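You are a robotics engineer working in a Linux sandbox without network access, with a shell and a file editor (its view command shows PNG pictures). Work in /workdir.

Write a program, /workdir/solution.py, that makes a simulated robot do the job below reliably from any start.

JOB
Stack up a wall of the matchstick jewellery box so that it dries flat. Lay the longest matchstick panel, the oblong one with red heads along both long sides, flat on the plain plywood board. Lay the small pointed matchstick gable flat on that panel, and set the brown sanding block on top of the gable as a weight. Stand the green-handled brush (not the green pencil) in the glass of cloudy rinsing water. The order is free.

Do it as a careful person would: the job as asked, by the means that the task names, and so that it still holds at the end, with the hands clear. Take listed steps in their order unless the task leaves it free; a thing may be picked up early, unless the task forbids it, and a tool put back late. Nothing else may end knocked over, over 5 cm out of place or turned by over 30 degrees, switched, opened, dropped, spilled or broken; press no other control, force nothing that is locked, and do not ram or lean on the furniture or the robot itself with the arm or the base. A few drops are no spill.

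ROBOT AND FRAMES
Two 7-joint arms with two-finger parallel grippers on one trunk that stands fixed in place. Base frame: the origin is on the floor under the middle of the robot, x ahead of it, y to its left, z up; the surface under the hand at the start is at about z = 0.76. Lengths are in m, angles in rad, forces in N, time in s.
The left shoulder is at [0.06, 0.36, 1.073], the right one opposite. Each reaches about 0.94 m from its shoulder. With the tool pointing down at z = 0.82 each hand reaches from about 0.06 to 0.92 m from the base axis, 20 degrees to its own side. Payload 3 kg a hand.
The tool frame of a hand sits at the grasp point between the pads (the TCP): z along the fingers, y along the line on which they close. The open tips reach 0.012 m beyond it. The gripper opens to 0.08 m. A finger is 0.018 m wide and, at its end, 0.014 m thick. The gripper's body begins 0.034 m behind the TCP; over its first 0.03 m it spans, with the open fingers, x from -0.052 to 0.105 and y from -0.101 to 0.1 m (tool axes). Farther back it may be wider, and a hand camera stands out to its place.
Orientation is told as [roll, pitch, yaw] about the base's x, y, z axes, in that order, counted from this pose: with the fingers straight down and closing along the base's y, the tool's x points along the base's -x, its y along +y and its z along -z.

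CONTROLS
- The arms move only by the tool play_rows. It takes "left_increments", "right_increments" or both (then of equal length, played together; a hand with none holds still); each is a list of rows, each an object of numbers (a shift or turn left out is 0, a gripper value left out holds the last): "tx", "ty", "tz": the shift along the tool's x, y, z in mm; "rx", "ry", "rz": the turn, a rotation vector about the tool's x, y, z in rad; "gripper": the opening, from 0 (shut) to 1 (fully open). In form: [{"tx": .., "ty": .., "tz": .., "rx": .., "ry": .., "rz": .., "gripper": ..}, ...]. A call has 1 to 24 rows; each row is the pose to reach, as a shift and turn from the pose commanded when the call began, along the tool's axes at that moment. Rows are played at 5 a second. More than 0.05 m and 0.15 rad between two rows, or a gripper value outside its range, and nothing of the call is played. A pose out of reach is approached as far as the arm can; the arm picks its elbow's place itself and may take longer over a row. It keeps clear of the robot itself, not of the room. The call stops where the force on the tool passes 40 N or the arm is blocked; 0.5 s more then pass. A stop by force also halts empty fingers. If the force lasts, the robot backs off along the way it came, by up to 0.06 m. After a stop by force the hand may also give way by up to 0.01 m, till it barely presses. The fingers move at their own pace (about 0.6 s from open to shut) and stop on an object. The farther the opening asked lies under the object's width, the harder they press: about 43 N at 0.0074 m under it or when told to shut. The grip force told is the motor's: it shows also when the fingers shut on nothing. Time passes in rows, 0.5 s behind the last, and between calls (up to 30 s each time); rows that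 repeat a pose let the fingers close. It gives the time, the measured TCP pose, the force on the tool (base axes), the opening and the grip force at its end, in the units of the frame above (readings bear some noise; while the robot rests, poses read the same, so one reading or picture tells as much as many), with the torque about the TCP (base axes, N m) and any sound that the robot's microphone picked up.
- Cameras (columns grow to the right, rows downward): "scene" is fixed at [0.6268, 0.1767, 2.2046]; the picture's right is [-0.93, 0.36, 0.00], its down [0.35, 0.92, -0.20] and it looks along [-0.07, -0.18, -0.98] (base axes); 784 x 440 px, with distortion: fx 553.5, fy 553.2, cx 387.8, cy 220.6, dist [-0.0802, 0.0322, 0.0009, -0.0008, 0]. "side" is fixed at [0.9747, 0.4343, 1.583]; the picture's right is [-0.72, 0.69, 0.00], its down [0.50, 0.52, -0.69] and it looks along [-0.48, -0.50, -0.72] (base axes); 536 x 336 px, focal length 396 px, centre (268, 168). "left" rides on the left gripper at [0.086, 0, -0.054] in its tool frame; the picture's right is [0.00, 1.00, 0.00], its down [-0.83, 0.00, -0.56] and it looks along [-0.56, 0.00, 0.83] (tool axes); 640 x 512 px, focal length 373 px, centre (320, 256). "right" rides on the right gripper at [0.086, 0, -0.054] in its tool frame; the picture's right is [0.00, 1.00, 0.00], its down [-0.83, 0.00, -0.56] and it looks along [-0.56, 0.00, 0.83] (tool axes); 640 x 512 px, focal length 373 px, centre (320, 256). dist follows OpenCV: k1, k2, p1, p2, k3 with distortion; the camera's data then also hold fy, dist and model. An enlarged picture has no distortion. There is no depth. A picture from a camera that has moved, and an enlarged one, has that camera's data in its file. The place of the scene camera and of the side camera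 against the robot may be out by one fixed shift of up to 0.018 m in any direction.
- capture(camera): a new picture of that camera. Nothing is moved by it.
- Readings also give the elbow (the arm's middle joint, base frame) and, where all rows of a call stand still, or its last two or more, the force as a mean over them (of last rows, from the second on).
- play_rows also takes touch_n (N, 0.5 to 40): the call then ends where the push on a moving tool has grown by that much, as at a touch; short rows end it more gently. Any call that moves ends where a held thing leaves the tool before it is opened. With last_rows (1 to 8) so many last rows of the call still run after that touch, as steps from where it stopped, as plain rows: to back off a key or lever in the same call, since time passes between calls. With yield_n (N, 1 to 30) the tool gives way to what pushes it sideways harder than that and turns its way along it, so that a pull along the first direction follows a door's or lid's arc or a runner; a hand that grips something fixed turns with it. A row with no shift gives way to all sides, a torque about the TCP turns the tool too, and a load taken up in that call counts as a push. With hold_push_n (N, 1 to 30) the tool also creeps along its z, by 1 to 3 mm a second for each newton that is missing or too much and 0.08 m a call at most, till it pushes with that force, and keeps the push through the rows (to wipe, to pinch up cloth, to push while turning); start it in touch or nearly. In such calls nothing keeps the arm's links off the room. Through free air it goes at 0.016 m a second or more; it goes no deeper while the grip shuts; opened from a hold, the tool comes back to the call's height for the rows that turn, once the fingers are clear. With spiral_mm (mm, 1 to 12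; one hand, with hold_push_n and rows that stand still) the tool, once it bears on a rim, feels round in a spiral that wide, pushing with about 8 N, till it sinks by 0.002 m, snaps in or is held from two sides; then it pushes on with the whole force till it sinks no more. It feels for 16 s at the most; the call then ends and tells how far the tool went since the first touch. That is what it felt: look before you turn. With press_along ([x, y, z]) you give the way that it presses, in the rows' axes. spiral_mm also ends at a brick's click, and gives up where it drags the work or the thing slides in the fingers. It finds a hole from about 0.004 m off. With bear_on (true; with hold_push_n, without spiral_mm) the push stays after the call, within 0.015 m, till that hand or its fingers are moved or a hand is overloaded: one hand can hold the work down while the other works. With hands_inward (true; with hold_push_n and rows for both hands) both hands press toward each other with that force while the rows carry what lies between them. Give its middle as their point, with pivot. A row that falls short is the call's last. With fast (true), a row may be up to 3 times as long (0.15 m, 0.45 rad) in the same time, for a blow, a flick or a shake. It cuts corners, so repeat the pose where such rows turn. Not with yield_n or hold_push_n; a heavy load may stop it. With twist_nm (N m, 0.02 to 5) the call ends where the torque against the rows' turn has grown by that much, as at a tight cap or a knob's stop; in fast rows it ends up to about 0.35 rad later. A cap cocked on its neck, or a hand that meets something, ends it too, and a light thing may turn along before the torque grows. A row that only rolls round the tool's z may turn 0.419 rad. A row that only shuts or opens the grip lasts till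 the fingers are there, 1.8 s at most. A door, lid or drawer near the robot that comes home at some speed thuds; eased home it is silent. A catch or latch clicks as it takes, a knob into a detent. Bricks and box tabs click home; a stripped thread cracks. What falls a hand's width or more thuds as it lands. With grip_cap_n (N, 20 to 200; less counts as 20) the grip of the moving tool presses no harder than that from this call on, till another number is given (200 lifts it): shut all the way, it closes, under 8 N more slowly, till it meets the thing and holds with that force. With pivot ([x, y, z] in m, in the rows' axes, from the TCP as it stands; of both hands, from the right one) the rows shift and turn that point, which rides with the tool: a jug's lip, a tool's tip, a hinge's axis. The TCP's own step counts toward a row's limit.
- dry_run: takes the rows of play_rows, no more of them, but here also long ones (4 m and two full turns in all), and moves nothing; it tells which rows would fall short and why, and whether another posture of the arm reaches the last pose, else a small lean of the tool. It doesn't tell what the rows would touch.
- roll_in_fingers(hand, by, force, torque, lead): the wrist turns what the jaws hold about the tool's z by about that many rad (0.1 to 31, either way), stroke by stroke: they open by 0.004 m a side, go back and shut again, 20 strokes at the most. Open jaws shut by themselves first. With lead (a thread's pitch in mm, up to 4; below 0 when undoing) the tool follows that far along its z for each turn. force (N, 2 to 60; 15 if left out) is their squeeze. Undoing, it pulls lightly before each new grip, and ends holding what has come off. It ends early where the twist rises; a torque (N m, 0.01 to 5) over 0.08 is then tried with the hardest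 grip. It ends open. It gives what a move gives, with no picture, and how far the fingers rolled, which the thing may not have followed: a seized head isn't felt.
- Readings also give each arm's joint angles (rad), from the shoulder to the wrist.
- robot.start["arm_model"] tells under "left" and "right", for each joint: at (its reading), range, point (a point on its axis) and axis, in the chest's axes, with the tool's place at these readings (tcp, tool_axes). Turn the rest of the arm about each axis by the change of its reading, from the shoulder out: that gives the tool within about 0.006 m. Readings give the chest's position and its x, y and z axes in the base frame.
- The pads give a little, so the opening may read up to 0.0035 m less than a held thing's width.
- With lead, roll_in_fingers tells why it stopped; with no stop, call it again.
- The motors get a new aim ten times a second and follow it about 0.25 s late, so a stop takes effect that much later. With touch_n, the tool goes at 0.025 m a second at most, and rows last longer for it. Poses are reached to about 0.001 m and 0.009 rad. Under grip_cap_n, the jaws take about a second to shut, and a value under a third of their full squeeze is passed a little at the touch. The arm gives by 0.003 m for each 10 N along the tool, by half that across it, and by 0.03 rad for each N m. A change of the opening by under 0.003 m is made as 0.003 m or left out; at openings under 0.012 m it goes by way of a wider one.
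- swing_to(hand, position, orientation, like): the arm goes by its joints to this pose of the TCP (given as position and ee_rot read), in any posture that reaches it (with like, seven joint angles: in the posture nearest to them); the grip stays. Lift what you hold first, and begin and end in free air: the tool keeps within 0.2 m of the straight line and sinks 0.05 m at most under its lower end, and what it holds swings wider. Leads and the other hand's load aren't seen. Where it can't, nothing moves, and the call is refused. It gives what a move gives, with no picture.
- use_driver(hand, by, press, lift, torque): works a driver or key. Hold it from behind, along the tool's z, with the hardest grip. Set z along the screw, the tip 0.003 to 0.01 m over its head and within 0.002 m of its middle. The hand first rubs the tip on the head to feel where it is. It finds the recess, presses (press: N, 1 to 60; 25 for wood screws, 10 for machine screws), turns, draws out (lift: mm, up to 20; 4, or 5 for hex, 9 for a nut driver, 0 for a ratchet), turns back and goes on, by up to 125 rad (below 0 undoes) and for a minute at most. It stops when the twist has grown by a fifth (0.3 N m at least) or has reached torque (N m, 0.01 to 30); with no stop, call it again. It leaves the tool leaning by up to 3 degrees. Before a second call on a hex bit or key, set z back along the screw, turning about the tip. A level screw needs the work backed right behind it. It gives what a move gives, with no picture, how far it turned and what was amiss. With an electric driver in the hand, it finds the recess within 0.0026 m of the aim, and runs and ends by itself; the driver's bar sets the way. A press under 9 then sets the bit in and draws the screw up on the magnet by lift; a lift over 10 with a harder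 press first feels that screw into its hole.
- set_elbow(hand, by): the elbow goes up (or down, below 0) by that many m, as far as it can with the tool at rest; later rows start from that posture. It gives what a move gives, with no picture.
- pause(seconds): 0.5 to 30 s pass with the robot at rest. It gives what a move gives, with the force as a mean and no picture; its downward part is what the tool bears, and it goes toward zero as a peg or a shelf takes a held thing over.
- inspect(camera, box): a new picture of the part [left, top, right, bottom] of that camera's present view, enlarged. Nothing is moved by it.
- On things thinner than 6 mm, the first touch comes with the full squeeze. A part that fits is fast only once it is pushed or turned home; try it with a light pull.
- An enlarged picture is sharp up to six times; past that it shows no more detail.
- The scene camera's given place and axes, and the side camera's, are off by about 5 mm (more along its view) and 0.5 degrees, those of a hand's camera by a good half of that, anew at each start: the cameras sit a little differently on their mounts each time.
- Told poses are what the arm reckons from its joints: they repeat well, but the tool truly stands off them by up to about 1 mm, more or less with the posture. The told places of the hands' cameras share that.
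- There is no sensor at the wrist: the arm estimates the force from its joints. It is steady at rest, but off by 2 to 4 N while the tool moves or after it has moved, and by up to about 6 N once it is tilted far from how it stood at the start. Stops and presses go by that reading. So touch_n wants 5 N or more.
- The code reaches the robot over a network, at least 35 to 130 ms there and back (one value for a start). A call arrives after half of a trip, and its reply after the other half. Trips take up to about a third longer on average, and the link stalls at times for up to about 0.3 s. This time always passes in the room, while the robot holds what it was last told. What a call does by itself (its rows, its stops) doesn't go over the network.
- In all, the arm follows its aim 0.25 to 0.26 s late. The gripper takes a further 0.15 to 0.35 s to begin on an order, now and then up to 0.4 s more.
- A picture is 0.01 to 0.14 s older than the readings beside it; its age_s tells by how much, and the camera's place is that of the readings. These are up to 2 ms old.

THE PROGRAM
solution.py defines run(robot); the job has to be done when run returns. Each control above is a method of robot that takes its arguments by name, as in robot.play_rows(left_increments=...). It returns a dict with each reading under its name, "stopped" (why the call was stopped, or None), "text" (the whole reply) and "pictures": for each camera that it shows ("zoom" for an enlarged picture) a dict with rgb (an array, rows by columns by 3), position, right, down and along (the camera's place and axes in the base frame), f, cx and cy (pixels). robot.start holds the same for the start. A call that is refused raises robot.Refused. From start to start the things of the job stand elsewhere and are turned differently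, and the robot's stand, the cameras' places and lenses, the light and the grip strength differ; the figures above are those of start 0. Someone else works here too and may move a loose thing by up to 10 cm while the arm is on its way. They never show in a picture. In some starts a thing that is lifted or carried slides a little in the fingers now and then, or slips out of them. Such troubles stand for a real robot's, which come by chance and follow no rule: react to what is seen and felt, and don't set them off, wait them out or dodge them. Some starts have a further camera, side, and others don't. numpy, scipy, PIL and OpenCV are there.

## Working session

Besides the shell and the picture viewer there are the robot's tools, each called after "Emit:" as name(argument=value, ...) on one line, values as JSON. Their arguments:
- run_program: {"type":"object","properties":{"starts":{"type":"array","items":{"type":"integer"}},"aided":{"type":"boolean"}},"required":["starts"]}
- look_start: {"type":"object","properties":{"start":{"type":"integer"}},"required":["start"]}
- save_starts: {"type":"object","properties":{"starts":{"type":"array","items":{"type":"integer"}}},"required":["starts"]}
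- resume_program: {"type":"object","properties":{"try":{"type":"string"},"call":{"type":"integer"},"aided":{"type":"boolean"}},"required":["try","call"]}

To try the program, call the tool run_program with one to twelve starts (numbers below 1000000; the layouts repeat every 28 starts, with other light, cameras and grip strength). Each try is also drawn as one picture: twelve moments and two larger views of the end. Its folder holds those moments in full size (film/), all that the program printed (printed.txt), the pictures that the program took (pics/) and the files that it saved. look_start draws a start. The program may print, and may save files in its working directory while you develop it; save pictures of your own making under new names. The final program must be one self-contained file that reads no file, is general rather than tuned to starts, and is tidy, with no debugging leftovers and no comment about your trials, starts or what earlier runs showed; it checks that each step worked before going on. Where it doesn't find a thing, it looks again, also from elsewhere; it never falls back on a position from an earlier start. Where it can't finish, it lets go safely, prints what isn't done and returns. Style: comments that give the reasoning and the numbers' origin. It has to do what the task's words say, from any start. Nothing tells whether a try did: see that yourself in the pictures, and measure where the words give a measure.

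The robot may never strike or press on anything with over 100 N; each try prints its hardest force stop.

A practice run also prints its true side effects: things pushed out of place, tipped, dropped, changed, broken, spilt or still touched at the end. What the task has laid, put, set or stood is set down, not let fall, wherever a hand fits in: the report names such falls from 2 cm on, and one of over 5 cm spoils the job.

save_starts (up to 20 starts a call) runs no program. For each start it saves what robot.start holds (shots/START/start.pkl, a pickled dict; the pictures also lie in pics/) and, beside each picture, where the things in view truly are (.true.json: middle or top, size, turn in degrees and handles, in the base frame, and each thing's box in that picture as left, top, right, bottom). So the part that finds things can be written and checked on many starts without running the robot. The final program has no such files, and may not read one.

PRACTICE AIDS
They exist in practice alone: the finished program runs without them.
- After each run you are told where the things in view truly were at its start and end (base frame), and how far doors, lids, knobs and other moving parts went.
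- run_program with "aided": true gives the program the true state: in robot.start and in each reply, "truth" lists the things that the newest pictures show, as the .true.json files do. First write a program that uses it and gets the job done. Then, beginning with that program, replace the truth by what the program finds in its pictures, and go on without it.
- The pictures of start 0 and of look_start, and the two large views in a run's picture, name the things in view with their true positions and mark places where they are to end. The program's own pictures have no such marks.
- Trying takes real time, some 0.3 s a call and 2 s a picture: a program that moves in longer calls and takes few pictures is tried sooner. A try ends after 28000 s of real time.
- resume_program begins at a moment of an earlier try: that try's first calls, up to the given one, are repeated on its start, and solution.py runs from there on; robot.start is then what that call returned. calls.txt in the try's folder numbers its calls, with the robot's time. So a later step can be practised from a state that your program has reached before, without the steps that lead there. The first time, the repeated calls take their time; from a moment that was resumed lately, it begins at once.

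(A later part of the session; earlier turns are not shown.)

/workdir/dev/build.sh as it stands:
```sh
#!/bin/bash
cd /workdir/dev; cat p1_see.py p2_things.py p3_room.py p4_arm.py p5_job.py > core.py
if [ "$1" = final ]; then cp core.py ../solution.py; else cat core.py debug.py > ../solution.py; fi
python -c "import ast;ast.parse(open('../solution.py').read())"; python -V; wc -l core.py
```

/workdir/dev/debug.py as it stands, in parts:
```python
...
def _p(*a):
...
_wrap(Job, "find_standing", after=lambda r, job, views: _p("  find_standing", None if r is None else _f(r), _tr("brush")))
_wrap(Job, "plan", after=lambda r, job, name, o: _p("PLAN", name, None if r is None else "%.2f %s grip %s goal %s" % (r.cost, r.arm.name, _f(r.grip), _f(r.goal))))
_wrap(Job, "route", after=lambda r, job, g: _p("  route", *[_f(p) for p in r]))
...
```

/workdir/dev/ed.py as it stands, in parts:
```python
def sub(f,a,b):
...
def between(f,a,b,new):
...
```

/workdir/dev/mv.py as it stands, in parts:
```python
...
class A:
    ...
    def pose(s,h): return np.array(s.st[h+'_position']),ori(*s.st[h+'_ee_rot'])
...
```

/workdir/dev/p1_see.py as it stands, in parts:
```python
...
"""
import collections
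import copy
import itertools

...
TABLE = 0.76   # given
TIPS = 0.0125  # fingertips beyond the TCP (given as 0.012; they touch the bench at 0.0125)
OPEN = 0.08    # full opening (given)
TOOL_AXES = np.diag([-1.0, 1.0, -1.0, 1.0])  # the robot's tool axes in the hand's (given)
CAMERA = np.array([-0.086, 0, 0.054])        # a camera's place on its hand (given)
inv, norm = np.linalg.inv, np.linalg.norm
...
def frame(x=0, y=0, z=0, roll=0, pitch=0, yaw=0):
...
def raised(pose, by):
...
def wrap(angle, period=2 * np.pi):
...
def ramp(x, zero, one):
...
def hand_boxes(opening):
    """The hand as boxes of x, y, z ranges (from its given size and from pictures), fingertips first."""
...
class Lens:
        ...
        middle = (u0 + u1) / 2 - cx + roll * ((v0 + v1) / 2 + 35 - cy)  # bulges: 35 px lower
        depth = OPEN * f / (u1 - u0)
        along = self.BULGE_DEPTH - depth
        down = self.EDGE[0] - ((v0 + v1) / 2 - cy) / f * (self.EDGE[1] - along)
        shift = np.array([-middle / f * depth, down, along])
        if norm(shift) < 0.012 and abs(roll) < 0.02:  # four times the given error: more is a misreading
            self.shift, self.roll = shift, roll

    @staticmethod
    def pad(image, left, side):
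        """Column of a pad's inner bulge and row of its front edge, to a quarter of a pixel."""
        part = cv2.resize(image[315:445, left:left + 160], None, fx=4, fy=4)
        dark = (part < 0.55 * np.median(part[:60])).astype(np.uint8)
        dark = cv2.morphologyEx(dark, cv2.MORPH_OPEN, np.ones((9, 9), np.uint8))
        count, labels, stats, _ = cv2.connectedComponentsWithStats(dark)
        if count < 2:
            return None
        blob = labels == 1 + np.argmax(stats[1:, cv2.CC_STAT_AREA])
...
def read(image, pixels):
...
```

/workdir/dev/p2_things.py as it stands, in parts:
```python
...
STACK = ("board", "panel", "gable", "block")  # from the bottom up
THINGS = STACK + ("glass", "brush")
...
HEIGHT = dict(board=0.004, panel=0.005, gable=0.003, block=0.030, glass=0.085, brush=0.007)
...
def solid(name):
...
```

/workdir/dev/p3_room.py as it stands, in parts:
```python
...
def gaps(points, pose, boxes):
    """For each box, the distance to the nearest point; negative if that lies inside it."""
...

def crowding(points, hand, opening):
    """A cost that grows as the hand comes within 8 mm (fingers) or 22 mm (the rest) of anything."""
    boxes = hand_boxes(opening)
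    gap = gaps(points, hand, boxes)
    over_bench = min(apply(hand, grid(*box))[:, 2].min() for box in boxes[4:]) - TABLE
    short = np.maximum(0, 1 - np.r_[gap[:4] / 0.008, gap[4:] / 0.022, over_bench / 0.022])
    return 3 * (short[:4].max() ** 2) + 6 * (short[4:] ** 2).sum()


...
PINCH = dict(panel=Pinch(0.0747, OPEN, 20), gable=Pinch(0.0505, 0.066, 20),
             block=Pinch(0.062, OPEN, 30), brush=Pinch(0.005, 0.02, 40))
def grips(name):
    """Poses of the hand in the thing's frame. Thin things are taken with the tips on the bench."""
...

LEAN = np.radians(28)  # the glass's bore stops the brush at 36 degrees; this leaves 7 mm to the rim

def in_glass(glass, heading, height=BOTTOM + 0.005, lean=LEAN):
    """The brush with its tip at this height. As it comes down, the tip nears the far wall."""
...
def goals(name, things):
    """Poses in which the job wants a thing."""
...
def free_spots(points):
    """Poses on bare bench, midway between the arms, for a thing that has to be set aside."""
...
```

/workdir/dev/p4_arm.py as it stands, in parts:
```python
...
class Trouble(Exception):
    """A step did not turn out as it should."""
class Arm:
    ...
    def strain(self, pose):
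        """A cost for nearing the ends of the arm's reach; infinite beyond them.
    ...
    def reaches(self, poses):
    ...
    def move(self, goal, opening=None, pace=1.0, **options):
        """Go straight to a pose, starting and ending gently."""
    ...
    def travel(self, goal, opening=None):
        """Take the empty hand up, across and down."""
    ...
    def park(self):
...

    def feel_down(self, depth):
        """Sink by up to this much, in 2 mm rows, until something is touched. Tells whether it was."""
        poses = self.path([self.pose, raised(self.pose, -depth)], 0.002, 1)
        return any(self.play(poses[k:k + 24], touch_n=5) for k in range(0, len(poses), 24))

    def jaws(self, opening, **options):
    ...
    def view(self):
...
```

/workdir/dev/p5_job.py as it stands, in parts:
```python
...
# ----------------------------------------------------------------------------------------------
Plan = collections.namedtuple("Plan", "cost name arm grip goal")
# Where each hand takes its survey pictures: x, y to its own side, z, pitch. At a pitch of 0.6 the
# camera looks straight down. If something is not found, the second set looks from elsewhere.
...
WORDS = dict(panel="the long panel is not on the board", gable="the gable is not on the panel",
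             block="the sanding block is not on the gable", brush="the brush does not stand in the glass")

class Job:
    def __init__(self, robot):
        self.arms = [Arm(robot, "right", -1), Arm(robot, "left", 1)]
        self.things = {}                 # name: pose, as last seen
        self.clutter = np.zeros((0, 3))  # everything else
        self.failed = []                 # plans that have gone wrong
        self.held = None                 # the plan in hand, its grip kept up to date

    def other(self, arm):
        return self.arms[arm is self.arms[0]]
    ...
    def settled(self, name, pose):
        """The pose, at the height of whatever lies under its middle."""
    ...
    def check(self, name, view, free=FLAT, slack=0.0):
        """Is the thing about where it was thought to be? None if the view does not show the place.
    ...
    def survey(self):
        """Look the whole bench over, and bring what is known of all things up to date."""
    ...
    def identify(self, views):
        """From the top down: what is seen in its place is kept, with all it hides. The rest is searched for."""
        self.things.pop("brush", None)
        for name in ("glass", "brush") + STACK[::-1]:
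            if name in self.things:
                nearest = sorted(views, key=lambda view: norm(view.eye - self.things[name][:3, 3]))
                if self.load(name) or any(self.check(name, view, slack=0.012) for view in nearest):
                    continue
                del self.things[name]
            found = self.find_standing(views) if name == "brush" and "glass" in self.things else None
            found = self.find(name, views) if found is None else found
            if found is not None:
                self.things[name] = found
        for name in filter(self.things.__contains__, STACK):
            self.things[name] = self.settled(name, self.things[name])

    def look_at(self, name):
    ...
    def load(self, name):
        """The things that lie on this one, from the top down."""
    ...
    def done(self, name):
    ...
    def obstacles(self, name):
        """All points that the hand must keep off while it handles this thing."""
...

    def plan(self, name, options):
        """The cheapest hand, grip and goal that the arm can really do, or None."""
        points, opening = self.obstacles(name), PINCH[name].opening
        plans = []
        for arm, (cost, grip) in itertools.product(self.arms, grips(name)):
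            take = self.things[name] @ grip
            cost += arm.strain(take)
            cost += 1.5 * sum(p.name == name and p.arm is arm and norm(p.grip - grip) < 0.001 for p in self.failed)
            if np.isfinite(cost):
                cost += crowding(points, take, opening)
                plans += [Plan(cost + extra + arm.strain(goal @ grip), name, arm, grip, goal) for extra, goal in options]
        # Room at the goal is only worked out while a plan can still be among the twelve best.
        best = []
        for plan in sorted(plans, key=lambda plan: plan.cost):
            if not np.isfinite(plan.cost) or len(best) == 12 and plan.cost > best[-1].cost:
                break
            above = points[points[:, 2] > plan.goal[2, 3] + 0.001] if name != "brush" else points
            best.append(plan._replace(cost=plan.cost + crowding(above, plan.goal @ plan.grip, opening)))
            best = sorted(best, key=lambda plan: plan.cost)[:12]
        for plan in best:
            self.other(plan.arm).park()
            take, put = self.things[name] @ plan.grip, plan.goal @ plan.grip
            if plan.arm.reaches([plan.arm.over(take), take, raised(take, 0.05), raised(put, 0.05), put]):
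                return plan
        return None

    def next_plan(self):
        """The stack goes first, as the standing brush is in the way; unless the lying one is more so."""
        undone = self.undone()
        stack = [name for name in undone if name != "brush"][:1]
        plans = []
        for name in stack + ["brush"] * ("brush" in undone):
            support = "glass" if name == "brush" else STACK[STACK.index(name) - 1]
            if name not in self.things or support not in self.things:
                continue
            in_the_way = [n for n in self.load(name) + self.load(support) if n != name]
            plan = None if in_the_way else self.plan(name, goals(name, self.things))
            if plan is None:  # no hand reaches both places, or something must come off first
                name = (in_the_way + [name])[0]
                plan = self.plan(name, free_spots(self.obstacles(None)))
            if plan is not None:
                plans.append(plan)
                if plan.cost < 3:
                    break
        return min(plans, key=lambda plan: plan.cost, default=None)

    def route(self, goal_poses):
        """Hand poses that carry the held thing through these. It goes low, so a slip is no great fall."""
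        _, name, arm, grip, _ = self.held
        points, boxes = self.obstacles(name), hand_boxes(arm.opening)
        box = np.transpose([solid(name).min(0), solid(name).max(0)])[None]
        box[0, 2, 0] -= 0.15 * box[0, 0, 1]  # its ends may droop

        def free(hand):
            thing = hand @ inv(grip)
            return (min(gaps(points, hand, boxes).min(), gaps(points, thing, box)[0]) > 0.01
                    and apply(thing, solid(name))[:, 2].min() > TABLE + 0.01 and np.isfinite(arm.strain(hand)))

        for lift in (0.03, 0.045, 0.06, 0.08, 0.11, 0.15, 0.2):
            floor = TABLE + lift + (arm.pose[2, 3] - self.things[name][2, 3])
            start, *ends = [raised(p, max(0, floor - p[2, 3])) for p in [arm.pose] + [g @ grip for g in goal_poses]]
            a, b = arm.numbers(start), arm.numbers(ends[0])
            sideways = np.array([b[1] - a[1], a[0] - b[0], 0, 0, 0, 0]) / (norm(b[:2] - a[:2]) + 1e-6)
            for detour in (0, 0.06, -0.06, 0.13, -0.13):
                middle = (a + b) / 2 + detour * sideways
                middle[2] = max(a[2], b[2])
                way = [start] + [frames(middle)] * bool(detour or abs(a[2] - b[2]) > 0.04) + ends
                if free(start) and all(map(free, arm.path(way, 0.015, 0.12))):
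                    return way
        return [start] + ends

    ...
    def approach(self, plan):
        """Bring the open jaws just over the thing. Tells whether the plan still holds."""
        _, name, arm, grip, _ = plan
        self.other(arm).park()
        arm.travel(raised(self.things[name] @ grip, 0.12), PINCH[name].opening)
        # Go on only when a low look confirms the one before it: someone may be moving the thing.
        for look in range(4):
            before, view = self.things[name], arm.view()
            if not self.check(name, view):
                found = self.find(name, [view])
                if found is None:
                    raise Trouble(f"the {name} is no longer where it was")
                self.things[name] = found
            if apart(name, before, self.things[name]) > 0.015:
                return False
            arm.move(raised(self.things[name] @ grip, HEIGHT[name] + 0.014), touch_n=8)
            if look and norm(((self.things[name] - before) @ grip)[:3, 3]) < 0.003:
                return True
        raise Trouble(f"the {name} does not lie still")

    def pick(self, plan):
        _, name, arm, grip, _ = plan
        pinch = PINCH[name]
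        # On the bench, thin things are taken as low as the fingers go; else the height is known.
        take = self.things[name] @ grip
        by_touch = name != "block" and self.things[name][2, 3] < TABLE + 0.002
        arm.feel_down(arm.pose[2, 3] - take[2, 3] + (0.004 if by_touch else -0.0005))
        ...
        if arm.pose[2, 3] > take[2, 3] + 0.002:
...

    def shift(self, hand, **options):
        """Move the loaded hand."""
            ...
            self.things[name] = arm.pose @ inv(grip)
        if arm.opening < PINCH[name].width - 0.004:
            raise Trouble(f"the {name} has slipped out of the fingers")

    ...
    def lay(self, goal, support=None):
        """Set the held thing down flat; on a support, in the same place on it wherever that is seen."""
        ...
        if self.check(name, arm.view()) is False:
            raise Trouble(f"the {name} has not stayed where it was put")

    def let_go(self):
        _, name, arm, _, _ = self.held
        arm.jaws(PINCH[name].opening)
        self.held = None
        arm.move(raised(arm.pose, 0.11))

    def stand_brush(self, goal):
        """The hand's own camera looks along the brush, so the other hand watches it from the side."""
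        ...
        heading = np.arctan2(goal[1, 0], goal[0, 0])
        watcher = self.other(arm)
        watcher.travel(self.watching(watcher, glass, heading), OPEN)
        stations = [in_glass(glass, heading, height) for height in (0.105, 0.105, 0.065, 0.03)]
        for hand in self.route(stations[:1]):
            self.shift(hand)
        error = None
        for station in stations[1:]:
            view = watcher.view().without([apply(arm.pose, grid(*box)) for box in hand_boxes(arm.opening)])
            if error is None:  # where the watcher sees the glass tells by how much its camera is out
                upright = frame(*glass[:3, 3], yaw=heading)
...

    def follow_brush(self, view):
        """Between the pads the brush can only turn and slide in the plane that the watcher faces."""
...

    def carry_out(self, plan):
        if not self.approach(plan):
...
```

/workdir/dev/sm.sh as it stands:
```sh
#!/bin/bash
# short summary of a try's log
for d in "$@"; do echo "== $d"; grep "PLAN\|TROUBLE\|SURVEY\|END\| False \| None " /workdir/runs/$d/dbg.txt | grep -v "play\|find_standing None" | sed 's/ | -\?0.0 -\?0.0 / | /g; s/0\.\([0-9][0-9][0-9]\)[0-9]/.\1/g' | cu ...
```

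```bash
cd /workdir/dev; cat > e2.py <<'E'
from ed import *
sub('p1_see.py','import collections\n','import collections\nimport contextlib\n')
# ---- sliding
sub('p3_room.py','''def crowding(points, hand, opening):''','''def bounds(name):
    return np.transpose([solid(name).min(0), solid(name).max(0)])[None]


def crowding(points, hand, opening):''')
sub('p3_room.py','''LEAN = np.radians(28)''','''def presses(name):
    """Poses of the shut hand with its tips' edge on the thing's middle. Aslant, it reaches up to 0.1 m farther."""
    for yaw, tilt in itertools.product(np.arange(12) * np.pi / 6, (0.15, 0.3, 0.45, 0.6)):
        yield 3 * tilt, frame(z=HEIGHT[name], pitch=tilt, yaw=yaw) @ frame(-0.009, 0, TIPS)


LEAN = np.radians(28)''')
open('p3_room.py','a').write('''def slides(name, pose, points):
    """Poses 60 mm on towards the middle of the bench, dearer for whatever would be brushed on the way."""
    inward = np.arctan2(-pose[1, 3], 0.5 - pose[0, 3])
    for aside in np.arange(-3, 4) * 0.4:
        way = [frame(by * np.cos(inward + aside), by * np.sin(inward + aside)) @ pose for by in (0.02, 0.04, 0.06)]
        room = np.array([gaps(points, step, bounds(name))[0] for step in way])
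        yield 3 + abs(aside) + 4 * ramp(room, 0.005, -0.002).sum() + 2 * ramp(room[-1], 0.025, 0), way[-1]


''')
f='p5_job.py'
sub(f,'''Plan = collections.namedtuple("Plan", "cost name arm grip goal")
''','''Plan = collections.namedtuple("Plan", "cost name arm grip goal opening")  # with shut jaws, the thing is slid
''')
sub(f,'''        self.held = None                 # the plan in hand, its grip kept up to date
''','''        self.held = None                 # the plan in hand, its grip kept up to date
        self.stacked = set()             # things that have been laid on their support
''')
sub(f,'''        for name in filter(self.things.__contains__, STACK):
            self.things[name] = self.settled(name, self.things[name])
''','''        for name, under in itertools.pairwise(STACK[::-1]):  # what is hidden goes along if the stack is moved
            if name in self.stacked and name in self.things:
                self.things.setdefault(under, self.things[name])
        for name in STACK:
            if name in self.things:
                self.things[name] = self.settled(name, self.things[name])
''')
between(f,'''    def plan(self, name, options):''','''        # Room at the goal''','''    def takes(self, name, opening):
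        """All ways to get at a thing where it lies: cost, arm and grip."""
        points = self.obstacles(name)
        for arm, (cost, grip) in itertools.product(self.arms, grips(name) if opening else presses(name)):
            take = self.things[name] @ grip
            cost += arm.strain(take)
            cost += 1.5 * sum(p.name == name and p.arm is arm and norm(p.grip - grip) < 0.001 for p in self.failed)
            if np.isfinite(cost):
                yield cost + crowding(points, take, opening), arm, grip

    def plan(self, name, options, opening):
        """The cheapest hand, grip and goal that the arm can really do, or None."""
        points = self.obstacles(name)
        plans = [Plan(cost + extra + arm.strain(goal @ grip), name, arm, grip, goal, opening)
                 for (cost, arm, grip), (extra, goal) in itertools.product(self.takes(name, opening), options)]
''')
between(f,'''    def next_plan(self):''','''    def route(self''','''    def plan_for(self, name):
        """The next move that brings a thing nearer to its goal, or None."""
        support = "glass" if name == "brush" else STACK[STACK.index(name) - 1]
        if name not in self.things or support not in self.things:
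            return None
        in_the_way = [n for n in self.load(name) + self.load(support) if n != name]
        plan = None if in_the_way else self.plan(name, goals(name, self.things), PINCH[name].opening)
        if plan is None:  # no hand reaches both places, or something must come off first
            name = (in_the_way + [name])[0]
            plan = self.plan(name, free_spots(self.obstacles(None)), PINCH[name].opening)
        # Out of reach, or with no room for the hand, a flat thing is first slid to a better place.
        if name != "brush" and self.things[name][2, 3] < TABLE + 0.002:
            if plan is None or all(cost > 5 for cost, _, _ in self.takes(name, plan.opening)):
                return cheapest([plan, self.plan(name, slides(name, self.things[name], self.obstacles(name)), 0)])
        return plan

    def next_plan(self):
        """The stack goes first, as the standing brush is in the way; unless the lying one is more so."""
        stack = [name for name in self.undone() if name != "brush"]
        plan = self.plan_for(stack[0]) if stack else None
        if self.done("brush") or plan and plan.cost < 3:
            return plan
        return cheapest([plan, self.plan_for("brush")])

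''')
sub(f,'''class Job:
''','''def cheapest(plans):
    return min(filter(None, plans), key=lambda plan: plan.cost, default=None)


class Job:
''')
sub(f,'''        _, name, arm, grip, _ = self.held
        points, boxes = self.obstacles(name), hand_boxes(arm.opening)
        box = np.transpose([solid(name).min(0), solid(name).max(0)])[None]
''','''        _, name, arm, grip, *_ = self.held
        points, boxes, box = self.obstacles(name), hand_boxes(arm.opening), bounds(name)
''')
sub(f,'''        """Bring the open jaws just over the thing. Tells whether the plan still holds."""
        _, name, arm, grip, _ = plan
        self.other(arm).park()
        arm.travel(raised(self.things[name] @ grip, 0.12), PINCH[name].opening)
''','''        """Bring the jaws just over the thing. Tells whether the plan still holds."""
        _, name, arm, grip, *_ = plan
        self.other(arm).park()
        arm.travel(raised(self.things[name] @ grip, 0.12), plan.opening)
''')
sub(f,'''    def pick(self, plan):
        _, name, arm, grip, _ = plan
''','''    def slide(self, plan):
        """Draw a thing over the bench under the fingertips, with a push just above the force's noise."""
        _, name, arm, grip, goal, _ = plan
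        if not arm.feel_down(arm.pose[2, 3] - (self.things[name] @ grip)[2, 3] + 0.006):
            raise Trouble(f"the {name} is not felt under the fingertips")
        way = goal[:2, 3] - self.things[name][:2, 3]
        down = -(arm.pose @ TOOL_AXES)[2, :3]
        arm.move(frame(*way) @ arm.pose, pace=0.2, hold_push_n=5, press_along=down.tolist())
        self.things[name] = goal
        arm.move(raised(arm.pose, 0.11))
        if not self.check(name, arm.view()):
            del self.things[name]

    def pick(self, plan):
        _, name, arm, grip, *_ = plan
        self.stacked.discard(name)
''')
s=open(f).read()
s=s.replace("_, name, arm, grip, _ = self.held","_, name, arm, grip, *_ = self.held")
open(f,'w').write(s)
sub(f,'''        _, name, arm, _, _ = self.held
        arm.jaws(PINCH[name].opening)
        self.held = None
''','''        arm = self.held.arm
        arm.jaws(self.held.opening)
        self.held = None
''')
sub(f,'''            raise Trouble(f"the {name} has not stayed where it was put")
''','''            raise Trouble(f"the {name} has not stayed where it was put")
        if support:
            self.stacked.add(name)
''')
sub(f,'''        watcher = self.other(arm)
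        watcher.travel(self.watching(watcher, glass, heading), OPEN)
        stations = [in_glass(glass, heading, height) for height in (0.105, 0.105, 0.065, 0.03)]
        for hand in self.route(stations[:1]):
            self.shift(hand)
        error = None
''','''        stations = [in_glass(glass, heading, height) for height in (0.105, 0.105, 0.065, 0.03)]
        for hand in self.route(stations[:1]):
            self.shift(hand)
        watcher = self.other(arm)
        watcher.travel(watcher.watching(glass, heading), OPEN)
        error = None
''')
between(f,'''    @staticmethod
    def watching''','''    def follow_brush''','')
sub('p4_arm.py','''    def feel_down(self, depth):''','''    def watching(self, glass, heading):
        """A pose on the arm's own side from which it sees the glass, as square to that heading as it can."""
        distance = max(0.42, 0.05 - self.side * glass[1, 3])  # clear of the other arm
        dip = np.arctan2(0.17, distance)                      # aimed at the air over the rim
        for limit in (0.5, 0.25, 0):
            yaw = -self.side * np.pi / 2 + np.clip(wrap(heading, np.pi), -limit, limit)
            camera = frame(*glass[:2, 3], TABLE + 0.3, yaw=yaw) @ frame(-distance, pitch=dip + 0.6 - np.pi / 2)
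            if self.reaches([camera @ frame(*-CAMERA)]):
                break
        return camera @ frame(*-CAMERA)

    def feel_down(self, depth):''')
between(f,'''    def carry_out(self, plan):''',None,'''    def holds(self):
        return self.held and self.held.arm.opening >= PINCH[self.held.name].width - 0.004

    def carry_out(self, plan):
        if not self.approach(plan):
            print(f"The {plan.name} has been moved.")
            return
        if not plan.opening:
            self.slide(plan)
            return
        origin = self.things[plan.name]
        self.pick(plan)
        try:
            if plan.goal[2, 3] < TABLE + 0.002:
                self.lay(plan.goal)
            elif plan.name == "brush":
                self.stand_brush(plan.goal)
            else:
                self.lay(plan.goal, STACK[STACK.index(plan.name) - 1])
        except Trouble:
            self.other(plan.arm).park()
            if self.holds():
                self.lay(origin)
            raise

    def release(self, plan):
        """After trouble: set down what may still be held, open the jaws and get the hand clear."""
        if self.holds():
            plan.arm.feel_down(plan.arm.pose[2, 3] - TABLE)
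        self.held = None
        self.things.pop(plan.name, None)  # wherever it is now, it has to be found afresh
        plan.arm.jaws(plan.opening)
        plan.arm.park()

    def work(self):
        surveyed = False  # whether nothing has been touched since the last survey
        for _ in range(24):  # four moves and two surveys, and thrice as many to put things right
            plan = None
            try:
                if surveyed or len(self.things) == len(THINGS):
                    plan = self.next_plan()
                if plan:
                    self.carry_out(plan)
                elif surveyed:
                    return
                else:
                    self.survey()
                surveyed = not plan
            except Trouble as trouble:
                print(f"Trying again: {trouble}.")
                surveyed = False
                if plan:
                    self.failed.append(plan)
                    with contextlib.suppress(Trouble):  # the next round parks the arms anew
                        self.release(plan)


def run(robot):
    job = Job(robot)
    job.work()
    for arm in job.arms:
        with contextlib.suppress(Trouble):
            arm.park()
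    undone = job.undone()
    print("Not done: " + "; ".join(WORDS[name] for name in undone) + "." if undone else "All done.")
''')
sub(f,'''        if arm.opening < PINCH[name].width - 0.004:
            raise Trouble(f"the {name} has slipped''','''        if not self.holds():
            raise Trouble(f"the {name} has slipped''')
sub('debug.py','lambda r, job, name, o: _p("PLAN", name,','lambda r, job, name, o, op: _p("PLAN", name, op,')
E
python e2.py; ./build.sh; grep -n "^12[01] " ../runs/010_start20/calls.txt
```

```text
Python 3.13.15
1154 core.py
120:120 231.6 s play_rows
121:121 232.3 s dry_run
```

Emit:
resume_program(try="010_start20", call=120, aided=true)

```text
start 20: the program ran to its end; ended at 454 s after 117 calls; force stops 0; side effects: none; picture: runs/011_start20/film.png
truly, at the start (base frame, m): long matchstick panel middle [0.704, 0.078, 0.763], turned -33.0 degrees; plywood base middle [0.449, -0.292, 0.762], turned 100.0 degrees; matchstick gable middle [0.813, -0.173, 0.762], turned -177.0 degrees; sanding block middle [0.482, 0.311, 0.775], turned -169.0 degrees; glue brush middle [0.715, -0.222, 0.764], turned -112.0 degrees; water glass top [0.446, -0.492, 0.769], turned -24.0 degrees; rinsing glass middle [0.446, -0.492, 0.803], turned -24.0 degrees; varnish brush middle [0.702, -0.344, 0.766], turned -4.0 degrees; paint brush middle [0.696, -0.393, 0.765], turned 7.0 degrees; card strip middle [0.701, -0.018, 0.76], its own corners [[0.665, -0.004, 0.76], [0.67, -0.041, 0.76], [0.737, -0.033, 0.76], [0.733, 0.004, 0.76]], 100% lying open; match middle [0.63, 0.29, 0.761], turned -71.0 degrees; match middle [0.616, 0.301, 0.761], turned -66.0 degrees; match middle [0.656, 0.274, 0.761], turned -43.0 degrees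; match middle [0.626, 0.306, 0.764], turned 33.0 degrees; match middle [0.687, 0.274, 0.761], turned -114.0 degrees; match middle [0.636, 0.318, 0.761], turned 113.0 degrees
truly, at the end (base frame, m): long matchstick panel middle [0.448, -0.291, 0.767], turned -85.0 degrees; plywood base middle [0.449, -0.292, 0.762], turned 100.0 degrees; matchstick gable middle [0.834, -0.088, 0.762], turned -179.0 degrees; sanding block middle [0.482, 0.311, 0.775], turned -169.0 degrees; glue brush middle [0.42, -0.48, 0.846], turned -26.0 degrees; water glass top [0.446, -0.492, 0.769], turned -24.0 degrees; rinsing glass middle [0.446, -0.492, 0.803], turned -24.0 degrees; spray bottle trigger middle [0.776, -0.657, 0.985], turned to -0.0 degrees (shut 0.0, open 20.0); matchbox middle [0.635, 0.53, 0.767], turned -96.0 degrees; green matchbox tray middle [0.635, 0.53, 0.764], slid to 0.0 (shut 0.0, open 0.04); matchbox middle [0.64, 0.615, 0.767], turned -87.0 degrees; purple matchbox tray middle [0.64, 0.615, 0.764], slid to 0.0 (shut 0.0, open 0.04); matchbox middle [0.645, 0.445, 0.767], turned 8.0 degrees; sponge middle [0.665, -0.675, 0.776]
truly, parts that move: spray bottle trigger turns from 0 (shut) to 20 (open) degrees: -0 at the start, -0 to -0 on the way, -0 at the end; green matchbox tray slides from 0 (shut) to 40 (open) mm: 0 at the start, 0 to 0 on the way, 0 at the end; purple matchbox tray slides from 0 (shut) to 40 (open) mm: 0 at the start, 0 to 0 on the way, 0 at the end; blue matchbox tray slides from 0 (shut) to 40 (open) mm: 0 at the start, 0 to 0 on the way, 0 at the end; desk fan vanes turns from 0 (shut) to 180 (open) degrees: 0 at the start, 0 to 0 on the way, 0 at the end; tweezer leg turns from 0 (shut) to 4 (open) degrees: -0 at the start,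 -0 to -0 on the way, -0 at the end; dial turns from 0 (shut) to 355 (open) degrees: 0 at the start, 0 to 0 on the way, 0 at the end; press wheel turns from 0 (shut) to 1440 (open) degrees: 0 at the start, 0 to 0 on the way, 0 at the end
Not done: the long panel is not on the board; the gable is not on the panel; the sanding block is not on the gable.
```

Emit:
run_program(starts=[20,11,13,14,15], aided=true)

```text
start 20: the program ran to its end; ended at 499 s after 262 calls; force stops 0; side effects: none; picture: runs/012_start20/film.png
truly, at the start (base frame, m): long matchstick panel middle [0.704, 0.078, 0.763], turned -33.0 degrees; plywood base middle [0.449, -0.292, 0.762], turned 100.0 degrees; matchstick gable middle [0.813, -0.173, 0.762], turned -177.0 degrees; sanding block middle [0.482, 0.311, 0.775], turned -169.0 degrees; glue brush middle [0.715, -0.222, 0.764], turned -112.0 degrees; water glass top [0.446, -0.492, 0.769], turned -24.0 degrees; rinsing glass middle [0.446, -0.492, 0.803], turned -24.0 degrees; varnish brush middle [0.702, -0.344, 0.766], turned -4.0 degrees; paint brush middle [0.696, -0.393, 0.765], turned 7.0 degrees; card strip middle [0.701, -0.018, 0.76], its own corners [[0.665, -0.004, 0.76], [0.67, -0.041, 0.76], [0.737, -0.033, 0.76], [0.733, 0.004, 0.76]], 100% lying open; match middle [0.63, 0.29, 0.761], turned -71.0 degrees; match middle [0.616, 0.301, 0.761], turned -66.0 degrees; match middle [0.656, 0.274, 0.761], turned -43.0 degrees; match middle [0.626, 0.306, 0.764], turned 33.0 degrees; match middle [0.687, 0.274, 0.761], turned -114.0 degrees; match middle [0.636, 0.318, 0.761], turned 113.0 degrees
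truly, at the end (base frame, m): long matchstick panel middle [0.448, -0.292, 0.767], turned -85.0 degrees; plywood base middle [0.449, -0.292, 0.762], turned 100.0 degrees; matchstick gable middle [0.452, -0.271, 0.771], turned 177.0 degrees; sanding block middle [0.482, 0.311, 0.775], turned -169.0 degrees; glue brush middle [0.42, -0.48, 0.846], turned -26.0 degrees; water glass top [0.446, -0.492, 0.769], turned -24.0 degrees; rinsing glass middle [0.446, -0.492, 0.803], turned -24.0 degrees; spray bottle trigger middle [0.776, -0.657, 0.985], turned to -0.0 degrees (shut 0.0, open 20.0); matchbox middle [0.635, 0.53, 0.767], turned -96.0 degrees; green matchbox tray middle [0.635, 0.53, 0.764], slid to 0.0 (shut 0.0, open 0.04); matchbox middle [0.64, 0.615, 0.767], turned -87.0 degrees; purple matchbox tray middle [0.64, 0.615, 0.764], slid to 0.0 (shut 0.0, open 0.04); matchbox middle [0.645, 0.445, 0.767], turned 8.0 degrees; sponge middle [0.665, -0.675, 0.776]
truly, parts that move: spray bottle trigger turns from 0 (shut) to 20 (open) degrees: -0 at the start, -0 to -0 on the way, -0 at the end; green matchbox tray slides from 0 (shut) to 40 (open) mm: 0 at the start, 0 to 0 on the way, 0 at the end; purple matchbox tray slides from 0 (shut) to 40 (open) mm: 0 at the start, 0 to 0 on the way, 0 at the end; blue matchbox tray slides from 0 (shut) to 40 (open) mm: 0 at the start, 0 to 0 on the way, 0 at the end; desk fan vanes turns from 0 (shut) to 180 (open) degrees: 0 at the start, 0 to 0 on the way, 0 at the end; press wheel turns from 0 (shut) to 1440 (open) degrees: 0 at the start, 0 to 0 on the way, 0 at the end; tweezer leg turns from 0 (shut) to 4 (open) degrees: -0 at the start, -0 to -0 on the way, -0 at the end; dial turns from 0 (shut) to 355 (open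) degrees: 0 at the start, 0 to 0 on the way, 0 at the end
Trying again: the left arm was stopped: stopped in row 4 (left hand): the held thing left the tool; the commanded pose is now the measured one.
Trying again: the left arm was stopped: stopped in row 8 (left hand): the held thing left the tool; the commanded pose is now the measured one.
Trying again: the right arm was stopped: stopped in row 20 (right hand): the held thing left the tool; the commanded pose is now the measured one.
Not done: the gable is not on the panel; the sanding block is not on the gable.

start 11: the program ran to its end; ended at 476 s after 249 calls; force stops 0; side effects: none; picture: runs/012_start11/film.png
truly, at the start (base frame, m): long matchstick panel middle [0.763, 0.082, 0.763], turned -137.0 degrees; plywood base middle [0.533, 0.037, 0.762], turned -117.0 degrees; matchstick gable middle [0.769, -0.143, 0.762], turned -18.0 degrees; sanding block middle [0.519, 0.384, 0.775], turned 44.0 degrees; glue brush middle [0.695, -0.269, 0.764], turned 3.0 degrees; water glass top [0.426, -0.507, 0.769], turned -178.0 degrees; match middle [0.616, 0.301, 0.761], turned -66.0 degrees; match middle [0.63, 0.29, 0.761], turned -71.0 degrees; match middle [0.626, 0.306, 0.764], turned 33.0 degrees; match middle [0.656, 0.274, 0.761], turned -43.0 degrees; match middle [0.636, 0.323, 0.764], turned 7.0 degrees; match middle [0.636, 0.319, 0.761], turned 113.0 degrees; match middle [0.621, 0.336, 0.761], turned -92.0 degrees; match middle [0.674, 0.29, 0.761], turned 106.0 degrees; match middle [0.687, 0.274, 0.761], turned -114.0 degrees; match middle [0.678, 0.297, 0.764], turned 84.0 degrees
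truly, at the end (base frame, m): long matchstick panel middle [0.534, 0.037, 0.767], turned 58.0 degrees; plywood base middle [0.533, 0.037, 0.762], turned -116.0 degrees; matchstick gable middle [0.531, 0.034, 0.771], turned -37.0 degrees; sanding block middle [0.53, 0.038, 0.787], turned -115.0 degrees; glue brush middle [0.398, -0.507, 0.846], turned -1.0 degrees; water glass top [0.426, -0.507, 0.769], turned -178.0 degrees; rinsing glass middle [0.426, -0.507, 0.803], turned -178.0 degrees; spray bottle trigger middle [0.776, -0.657, 0.985], turned to -0.0 degrees (shut 0.0, open 20.0); matchbox middle [0.635, 0.53, 0.767], turned -96.0 degrees; green matchbox tray middle [0.635, 0.53, 0.764], slid to 0.0 (shut 0.0, open 0.04); matchbox middle [0.64, 0.615, 0.767], turned -87.0 degrees; purple matchbox tray middle [0.64, 0.615, 0.764], slid to 0.0 (shut 0.0, open 0.04); matchbox middle [0.645, 0.445, 0.767], turned 8.0 degrees; sponge middle [0.665, -0.675, 0.776]
truly, parts that move: spray bottle trigger turns from 0 (shut) to 20 (open) degrees: -0 at the start, -0 to -0 on the way, -0 at the end; green matchbox tray slides from 0 (shut) to 40 (open) mm: 0 at the start, 0 to 0 on the way, 0 at the end; purple matchbox tray slides from 0 (shut) to 40 (open) mm: 0 at the start, 0 to 0 on the way, 0 at the end; blue matchbox tray slides from 0 (shut) to 40 (open) mm: 0 at the start, 0 to 0 on the way, 0 at the end; desk fan vanes turns from 0 (shut) to 180 (open) degrees: 0 at the start, 0 to 0 on the way, 0 at the end; press wheel turns from 0 (shut) to 1440 (open) degrees: 0 at the start, 0 to 0 on the way, 0 at the end; tweezer leg turns from 0 (shut) to 4 (open) degrees: -0 at the start, -0 to -0 on the way, -0 at the end; lamp switch turns from -8 (shut) to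 8 (open) degrees: 8 at the start, 8 to 8 on the way, 8 at the end
Trying again: the left arm was stopped: stopped in row 6 (left hand): the held thing left the tool; the commanded pose is now the measured one.
Trying again: the left arm was stopped: stopped in row 9 (left hand): the held thing left the tool; the commanded pose is now the measured one.
All done.

start 13: the program ran to its end; ended at 349 s after 183 calls; force stops 0; side effects: none; picture: runs/012_start13/film.png
truly, at the start (base frame, m): long matchstick panel middle [0.757, 0.048, 0.763], turned -167.0 degrees; plywood base middle [0.482, -0.093, 0.762], turned -103.0 degrees; matchstick gable middle [0.598, -0.172, 0.762], turned -39.0 degrees; sanding block middle [0.45, 0.121, 0.775], turned -98.0 degrees; glue brush middle [0.741, -0.289, 0.764], turned 50.0 degrees; water glass top [0.482, -0.37, 0.769], turned -174.0 degrees; rinsing glass middle [0.482, -0.37, 0.803], turned -174.0 degrees; match middle [0.656, 0.224, 0.761], turned -43.0 degrees; match middle [0.687, 0.224, 0.761], turned -114.0 degrees; match middle [0.63, 0.24, 0.761], turned -71.0 degrees; match middle [0.674, 0.239, 0.761], turned 106.0 degrees; match middle [0.678, 0.246, 0.764], turned 84.0 degrees; tweezers middle [0.732, 0.213, 0.764], turned 93.0 degrees; match middle [0.626, 0.256, 0.764], turned 33.0 degrees; match middle [0.616, 0.251, 0.761], turned -66.0 degrees; tweezer leg middle [0.736, 0.201, 0.763], turned to -0.0 degrees (shut 0.0, open 4.0)
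truly, at the end (base frame, m): long matchstick panel middle [0.483, -0.094, 0.767], turned 71.0 degrees; plywood base middle [0.482, -0.093, 0.762], turned -103.0 degrees; matchstick gable middle [0.48, -0.098, 0.771], turned -25.0 degrees; sanding block middle [0.478, -0.093, 0.787], turned -103.0 degrees; glue brush middle [0.454, -0.372, 0.846], turned 4.0 degrees; water glass top [0.482, -0.37, 0.769], turned -174.0 degrees; spray bottle trigger middle [0.776, -0.707, 0.985], turned to -0.0 degrees (shut 0.0, open 20.0); rinsing glass middle [0.482, -0.37, 0.803], turned -174.0 degrees; matchbox middle [0.64, 0.565, 0.767], turned -87.0 degrees; purple matchbox tray middle [0.64, 0.565, 0.764], slid to 0.0 (shut 0.0, open 0.04); matchbox middle [0.635, 0.48, 0.767], turned -96.0 degrees; green matchbox tray middle [0.635, 0.48, 0.764], slid to 0.0 (shut 0.0, open 0.04)
truly, parts that move: tweezer leg turns from 0 (shut) to 4 (open) degrees: -0 at the start, -0 to -0 on the way, -0 at the end; spray bottle trigger turns from 0 (shut) to 20 (open) degrees: -0 at the start, -0 to -0 on the way, -0 at the end; purple matchbox tray slides from 0 (shut) to 40 (open) mm: 0 at the start, 0 to 0 on the way, 0 at the end; green matchbox tray slides from 0 (shut) to 40 (open) mm: 0 at the start, 0 to 0 on the way, 0 at the end; press wheel turns from 0 (shut) to 1440 (open) degrees: 0 at the start, 0 to 0 on the way, 0 at the end; blue matchbox tray slides from 0 (shut) to 40 (open) mm: 0 at the start, 0 to 0 on the way, 0 at the end; lamp switch turns from -8 (shut) to 8 (open) degrees: 8 at the start, 8 to 8 on the way, 8 at the end; bottom right parts cabinet drawer slides from 0 (shut) to 109 (open) mm: 0 at the start, 0 to 0 on the way, 0 at the end
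Trying again: the left arm was stopped: stopped in row 4 (left hand): the held thing left the tool; the commanded pose is now the measured one.
All done.

start 14: the program ran to its end; ended at 267 s after 142 calls; force stops 0; side effects: none; picture: runs/012_start14/film.png
truly, at the start (base frame, m): long matchstick panel middle [0.665, 0.096, 0.763], turned 101.0 degrees; plywood base middle [0.44, 0.107, 0.762], turned -116.0 degrees; matchstick gable middle [0.603, -0.089, 0.762], turned -148.0 degrees; sanding block middle [0.455, 0.372, 0.775], turned -43.0 degrees; glue brush middle [0.58, -0.172, 0.764], turned 9.0 degrees; water glass top [0.409, -0.35, 0.769], turned -54.0 degrees; match middle [0.606, 0.324, 0.761], turned -43.0 degrees; match middle [0.58, 0.34, 0.761], turned -71.0 degrees; match middle [0.566, 0.351, 0.761], turned -66.0 degrees; match middle [0.576, 0.356, 0.764], turned 33.0 degrees; match middle [0.637, 0.324, 0.761], turned -114.0 degrees; match middle [0.624, 0.339, 0.761], turned 106.0 degrees; match middle [0.628, 0.347, 0.764], turned 84.0 degrees; tweezers middle [0.682, 0.313, 0.764], turned 93.0 degrees; match middle [0.586, 0.368, 0.761], turned 113.0 degrees; match middle [0.586, 0.373, 0.764], turned 7.0 degrees
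truly, at the end (base frame, m): long matchstick panel middle [0.438, 0.106, 0.767], turned 58.0 degrees; plywood base middle [0.44, 0.107, 0.762], turned -116.0 degrees; matchstick gable middle [0.438, 0.108, 0.771], turned 141.0 degrees; sanding block middle [0.439, 0.104, 0.787], turned -115.0 degrees; glue brush middle [0.381, -0.348, 0.846], turned -1.0 degrees; water glass top [0.409, -0.35, 0.769], turned -54.0 degrees; spray bottle trigger middle [0.726, -0.607, 0.985], turned to -0.0 degrees (shut 0.0, open 20.0); matchbox middle [0.585, 0.58, 0.767], turned -96.0 degrees; green matchbox tray middle [0.585, 0.58, 0.764], slid to 0.0 (shut 0.0, open 0.04); matchbox middle [0.595, 0.495, 0.767], turned 8.0 degrees; sponge middle [0.615, -0.625, 0.776]; blue matchbox tray middle [0.595, 0.495, 0.764], slid to 0.0 (shut 0.0, open 0.04); rinsing glass middle [0.409, -0.35, 0.803], turned -54.0 degrees; matchbox middle [0.59, 0.665, 0.767], turned -87.0 degrees; purple matchbox tray middle [0.59, 0.665, 0.764], slid to 0.0 (shut 0.0, open 0.04); match middle [0.566, 0.426, 0.761], turned -88.0 degrees
truly, parts that move: spray bottle trigger turns from 0 (shut) to 20 (open) degrees: -0 at the start, -0 to -0 on the way, -0 at the end; blue matchbox tray slides from 0 (shut) to 40 (open) mm: 0 at the start, 0 to 0 on the way, 0 at the end; desk fan vanes turns from 0 (shut) to 180 (open) degrees: 0 at the start, 0 to 0 on the way, 0 at the end; press wheel turns from 0 (shut) to 1440 (open) degrees: 0 at the start, 0 to 0 on the way, 0 at the end; tweezer leg turns from 0 (shut) to 4 (open) degrees: -0 at the start, -0 to -0 on the way, -0 at the end; green matchbox tray slides from 0 (shut) to 40 (open) mm: 0 at the start, 0 to 0 on the way, 0 at the end; lamp switch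 turns from -8 (shut) to 8 (open) degrees: 8 at the start, 8 to 8 on the way, 8 at the end; purple matchbox tray slides from 0 (shut) to 40 (open) mm: 0 at the start, 0 to 0 on the way, 0 at the end
All done.

start 15: the program ran to its end; ended at 324 s after 164 calls; force stops 0; side effects: none; picture: runs/012_start15/film.png
truly, at the start (base frame, m): long matchstick panel middle [0.757, 0.073, 0.763], turned 166.0 degrees; plywood base middle [0.493, 0.089, 0.762], turned 27.0 degrees; matchstick gable middle [0.804, 0.182, 0.762], turned 143.0 degrees; sanding block middle [0.544, 0.349, 0.775], turned 107.0 degrees; glue brush middle [0.694, -0.232, 0.764], turned -164.0 degrees; water glass top [0.524, -0.283, 0.769], turned 144.0 degrees; rinsing glass middle [0.524, -0.283, 0.803], turned 144.0 degrees; match middle [0.616, 0.351, 0.761], turned -66.0 degrees; match middle [0.626, 0.356, 0.764], turned 33.0 degrees; match middle [0.63, 0.34, 0.761], turned -71.0 degrees; match middle [0.636, 0.373, 0.764], turned 7.0 degrees; match middle [0.621, 0.386, 0.761], turned -92.0 degrees; match middle [0.636, 0.368, 0.761], turned 113.0 degrees; match middle [0.633, 0.401, 0.761], turned -79.0 degrees; match middle [0.656, 0.324, 0.761], turned -43.0 degrees; match middle [0.636, 0.415, 0.764], turned 65.0 degrees
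truly, at the end (base frame, m): long matchstick panel middle [0.494, 0.086, 0.767], turned 22.0 degrees; plywood base middle [0.494, 0.088, 0.762], turned 27.0 degrees; matchstick gable middle [0.494, 0.088, 0.771], turned 106.0 degrees; sanding block middle [0.493, 0.083, 0.787], turned 29.0 degrees; glue brush middle [0.496, -0.282, 0.846], turned -2.0 degrees; water glass top [0.524, -0.283, 0.769], turned 144.0 degrees; spray bottle trigger middle [0.776, -0.607, 0.985], turned to -0.0 degrees (shut 0.0, open 20.0); matchbox middle [0.635, 0.58, 0.767], turned -96.0 degrees; green matchbox tray middle [0.635, 0.58, 0.764], slid to 0.0 (shut 0.0, open 0.04); matchbox middle [0.645, 0.495, 0.767], turned 8.0 degrees; blue matchbox tray middle [0.645, 0.495, 0.764], slid to 0.0 (shut 0.0, open 0.04); sponge middle [0.665, -0.625, 0.776]; matchbox middle [0.64, 0.665, 0.767], turned -87.0 degrees; purple matchbox tray middle [0.64, 0.665, 0.764], slid to 0.0 (shut 0.0, open 0.04); match middle [0.616, 0.426, 0.761], turned -88.0 degrees; match middle [0.635, 0.424, 0.764], turned 64.0 degrees
truly, parts that move: spray bottle trigger turns from 0 (shut) to 20 (open) degrees: -0 at the start, -0 to -0 on the way, -0 at the end; green matchbox tray slides from 0 (shut) to 40 (open) mm: 0 at the start, 0 to 0 on the way, 0 at the end; blue matchbox tray slides from 0 (shut) to 40 (open) mm: 0 at the start, 0 to 0 on the way, 0 at the end; purple matchbox tray slides from 0 (shut) to 40 (open) mm: 0 at the start, 0 to 0 on the way, 0 at the end; desk fan vanes turns from 0 (shut) to 180 (open) degrees: 0 at the start, 0 to 0 on the way, 0 at the end; tweezer leg turns from 0 (shut) to 4 (open) degrees: -0 at the start, -0 to -0 on the way, -0 at the end; lamp switch turns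 from -8 (shut) to 8 (open) degrees: 8 at the start, 8 to 8 on the way, 8 at the end; top right parts cabinet drawer slides from 0 (shut) to 109 (open) mm: 0 at the start, 0 to 0 on the way, 0 at the end
All done.
```

```bash
cd /workdir; dev/sm.sh 012_start20 012_start11 012_start13 012_start14 012_start15
```

```text
== 012_start20
   0.0 SURVEY
  52.9 PLAN panel 0.08 0.11 left grip [.020 .000 .012 | 180.0] goal [.448 -.291 .764 | 99.4]
  73.6 TROUBLE the left arm was stopped: stopped in row 4 (left hand): the held thing left the tool; the commanded pose is now the measured one
  83.0 SURVEY
 125.2 PLAN panel 0.08 0.36 left grip [.030 .000 .012 | 180.0] goal [.448 -.292 .764 | 99.4]
 147.8 TROUBLE the left arm was stopped: stopped in row 8 (left hand): the held thing left the tool; the commanded pose is now the measured one
 158.9 SURVEY
 200.9 PLAN panel 0.08 0.21 right grip [-.020 .000 .012 | 0.0] goal [.448 -.292 .764 | 99.4]
 238.5 PLAN gable 0.066 1.32 right grip [.000 .007 .012 | 0.0] goal [.451 -.289 .769 | 99.6]
 264.1 TROUBLE the right arm was stopped: stopped in row 20 (right hand): the held thing left the tool; the commanded pose is now the measured one
 276.0 SURVEY
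 303.2   find gable None true [0.452, -0.271, 0.771] yaw 99 tilt 0
 344.0   find gable None true [0.452, -0.271, 0.771] yaw 99 tilt 0
 356.5 PLAN brush 0.02 1.55 right grip [-.060 .000 .013 | 0.0 8.6 180.0] goal [.421 -.478 .856 | 0.0 62.0 -30.0]
 417.2 SURVEY
 457.5   find brush None true [0.42, -0.48, 0.846] yaw -26 tilt 54
 457.5   find gable None true [0.452, -0.271, 0.771] yaw 99 tilt 0
 499.2   find gable None true [0.452, -0.271, 0.771] yaw 99 tilt 0
 499.2 END cpu 45
== 012_start11
   0.0 SURVEY
  56.3 PLAN panel 0.08 0.20 left grip [.020 .000 .012 | 180.0] goal [.532 .037 .764 | 63.7]
  82.7 TROUBLE the left arm was stopped: stopped in row 6 (left hand): the held thing left the tool; the commanded pose is now the measured one
  95.3 SURVEY
 140.8 PLAN panel 0.08 0.28 left grip [-.020 .000 .012 | 0.0] goal [.532 .037 .764 | -116.3]
 192.3 PLAN gable 0.066 0.10 right grip [.000 .007 .012 | 180.0] goal [.529 .039 .769 | -116.1]
 234.9 PLAN block 0.08 0.21 left grip [.000 .000 .020 | 0.0] goal [.529 .037 .772 | -114.6]
 260.5 TROUBLE the left arm was stopped: stopped in row 9 (left hand): the held thing left the tool; the commanded pose is now the measured one
 269.5 SURVEY
 305.1 PLAN block 0.08 0.12 left grip [.000 .000 .020 | 180.0] goal [.529 .037 .772 | 65.4]
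 349.7 PLAN brush 0.02 0.27 right grip [-.060 .000 .012 | 0.0] goal [.397 -.507 .856 | 0.0 62.0 0.0]
 403.9 SURVEY
 435.1   find brush None true [0.398, -0.507, 0.846] yaw -1 tilt 54
 475.8 END cpu 27
== 012_start13
   0.0 SURVEY
  57.8 PLAN panel 0.08 0.18 left grip [-.020 .000 .012 | 0.0] goal [.482 -.092 .764 | -103.1]
  81.2 TROUBLE the left arm was stopped: stopped in row 4 (left hand): the held thing left the tool; the commanded pose is now the measured one
  92.5 SURVEY
 139.6 PLAN panel 0.08 0.43 left grip [-.010 .000 .012 | 0.0] goal [.482 -.091 .764 | -103.1]
 190.3 PLAN gable 0.066 0.00 right grip [.000 .007 .012 | 180.0] goal [.478 -.091 .769 | -103.7]
 222.9 PLAN block 0.08 0.03 right grip [.000 .000 .020 | 0.0] goal [.477 -.093 .772 | 77.5]
 256.3 PLAN brush 0.02 0.20 right grip [-.050 .000 .012 | 0.0] goal [.454 -.369 .856 | 0.0 62.0 0.0]
 315.8 SURVEY
 348.6 END cpu 17
== 012_start14
   0.0 SURVEY
  56.6 PLAN panel 0.08 0.08 left grip [.020 .000 .012 | 180.0] goal [.438 .107 .764 | 63.3]
  91.2 PLAN gable 0.066 0.13 left grip [.000 .007 .012 | 180.0] goal [.442 .105 .769 | 62.9]
 128.1 PLAN block 0.08 0.09 left grip [.000 .000 .020 | 180.0] goal [.439 .105 .772 | 64.5]
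 175.7 PLAN brush 0.02 0.31 right grip [-.050 .000 .012 | 0.0] goal [.381 -.349 .856 | 0.0 62.0 0.0]
 233.6 SURVEY
 266.9 END cpu 11
== 012_start15
   0.0 SURVEY
  59.0 PLAN panel 0.08 0.24 left grip [.020 .000 .012 | 180.0] goal [.493 .088 .764 | 27.3]
  99.1 PLAN gable 0.066 0.23 left grip [.000 .007 .012 | 180.0] goal [.492 .083 .769 | 28.1]
 133.0 PLAN block 0.08 5.32 left grip [.020 .000 .020 | 0.0 17.2 0.0] goal [.493 .084 .772 | -151.1]
 133.0 PLAN block 0 3.78 left grip [-.003 .006 .043 | 0.0 8.6 -60.0] goal [.537 .289 .760 | 107.7]
 144.8 PLAN brush 0.02 0.86 right grip [-.060 .000 .013 | 0.0 8.6 180.0] goal [.495 -.283 .856 | 0.0 62.0 0.0]
 224.0 PLAN block 0.08 5.32 left grip [.020 .000 .020 | 0.0 17.2 0.0] goal [.493 .084 .772 | -151.1]
 224.0 PLAN block 0 3.78 left grip [-.003 .006 .043 | 0.0 8.6 -60.0] goal [.537 .289 .760 | 107.7]
 245.3 PLAN block 0.08 0.41 left grip [-.010 .000 .020 | 180.0] goal [.493 .084 .772 | 28.9]
 285.9 SURVEY
 324.4 END cpu 16
```

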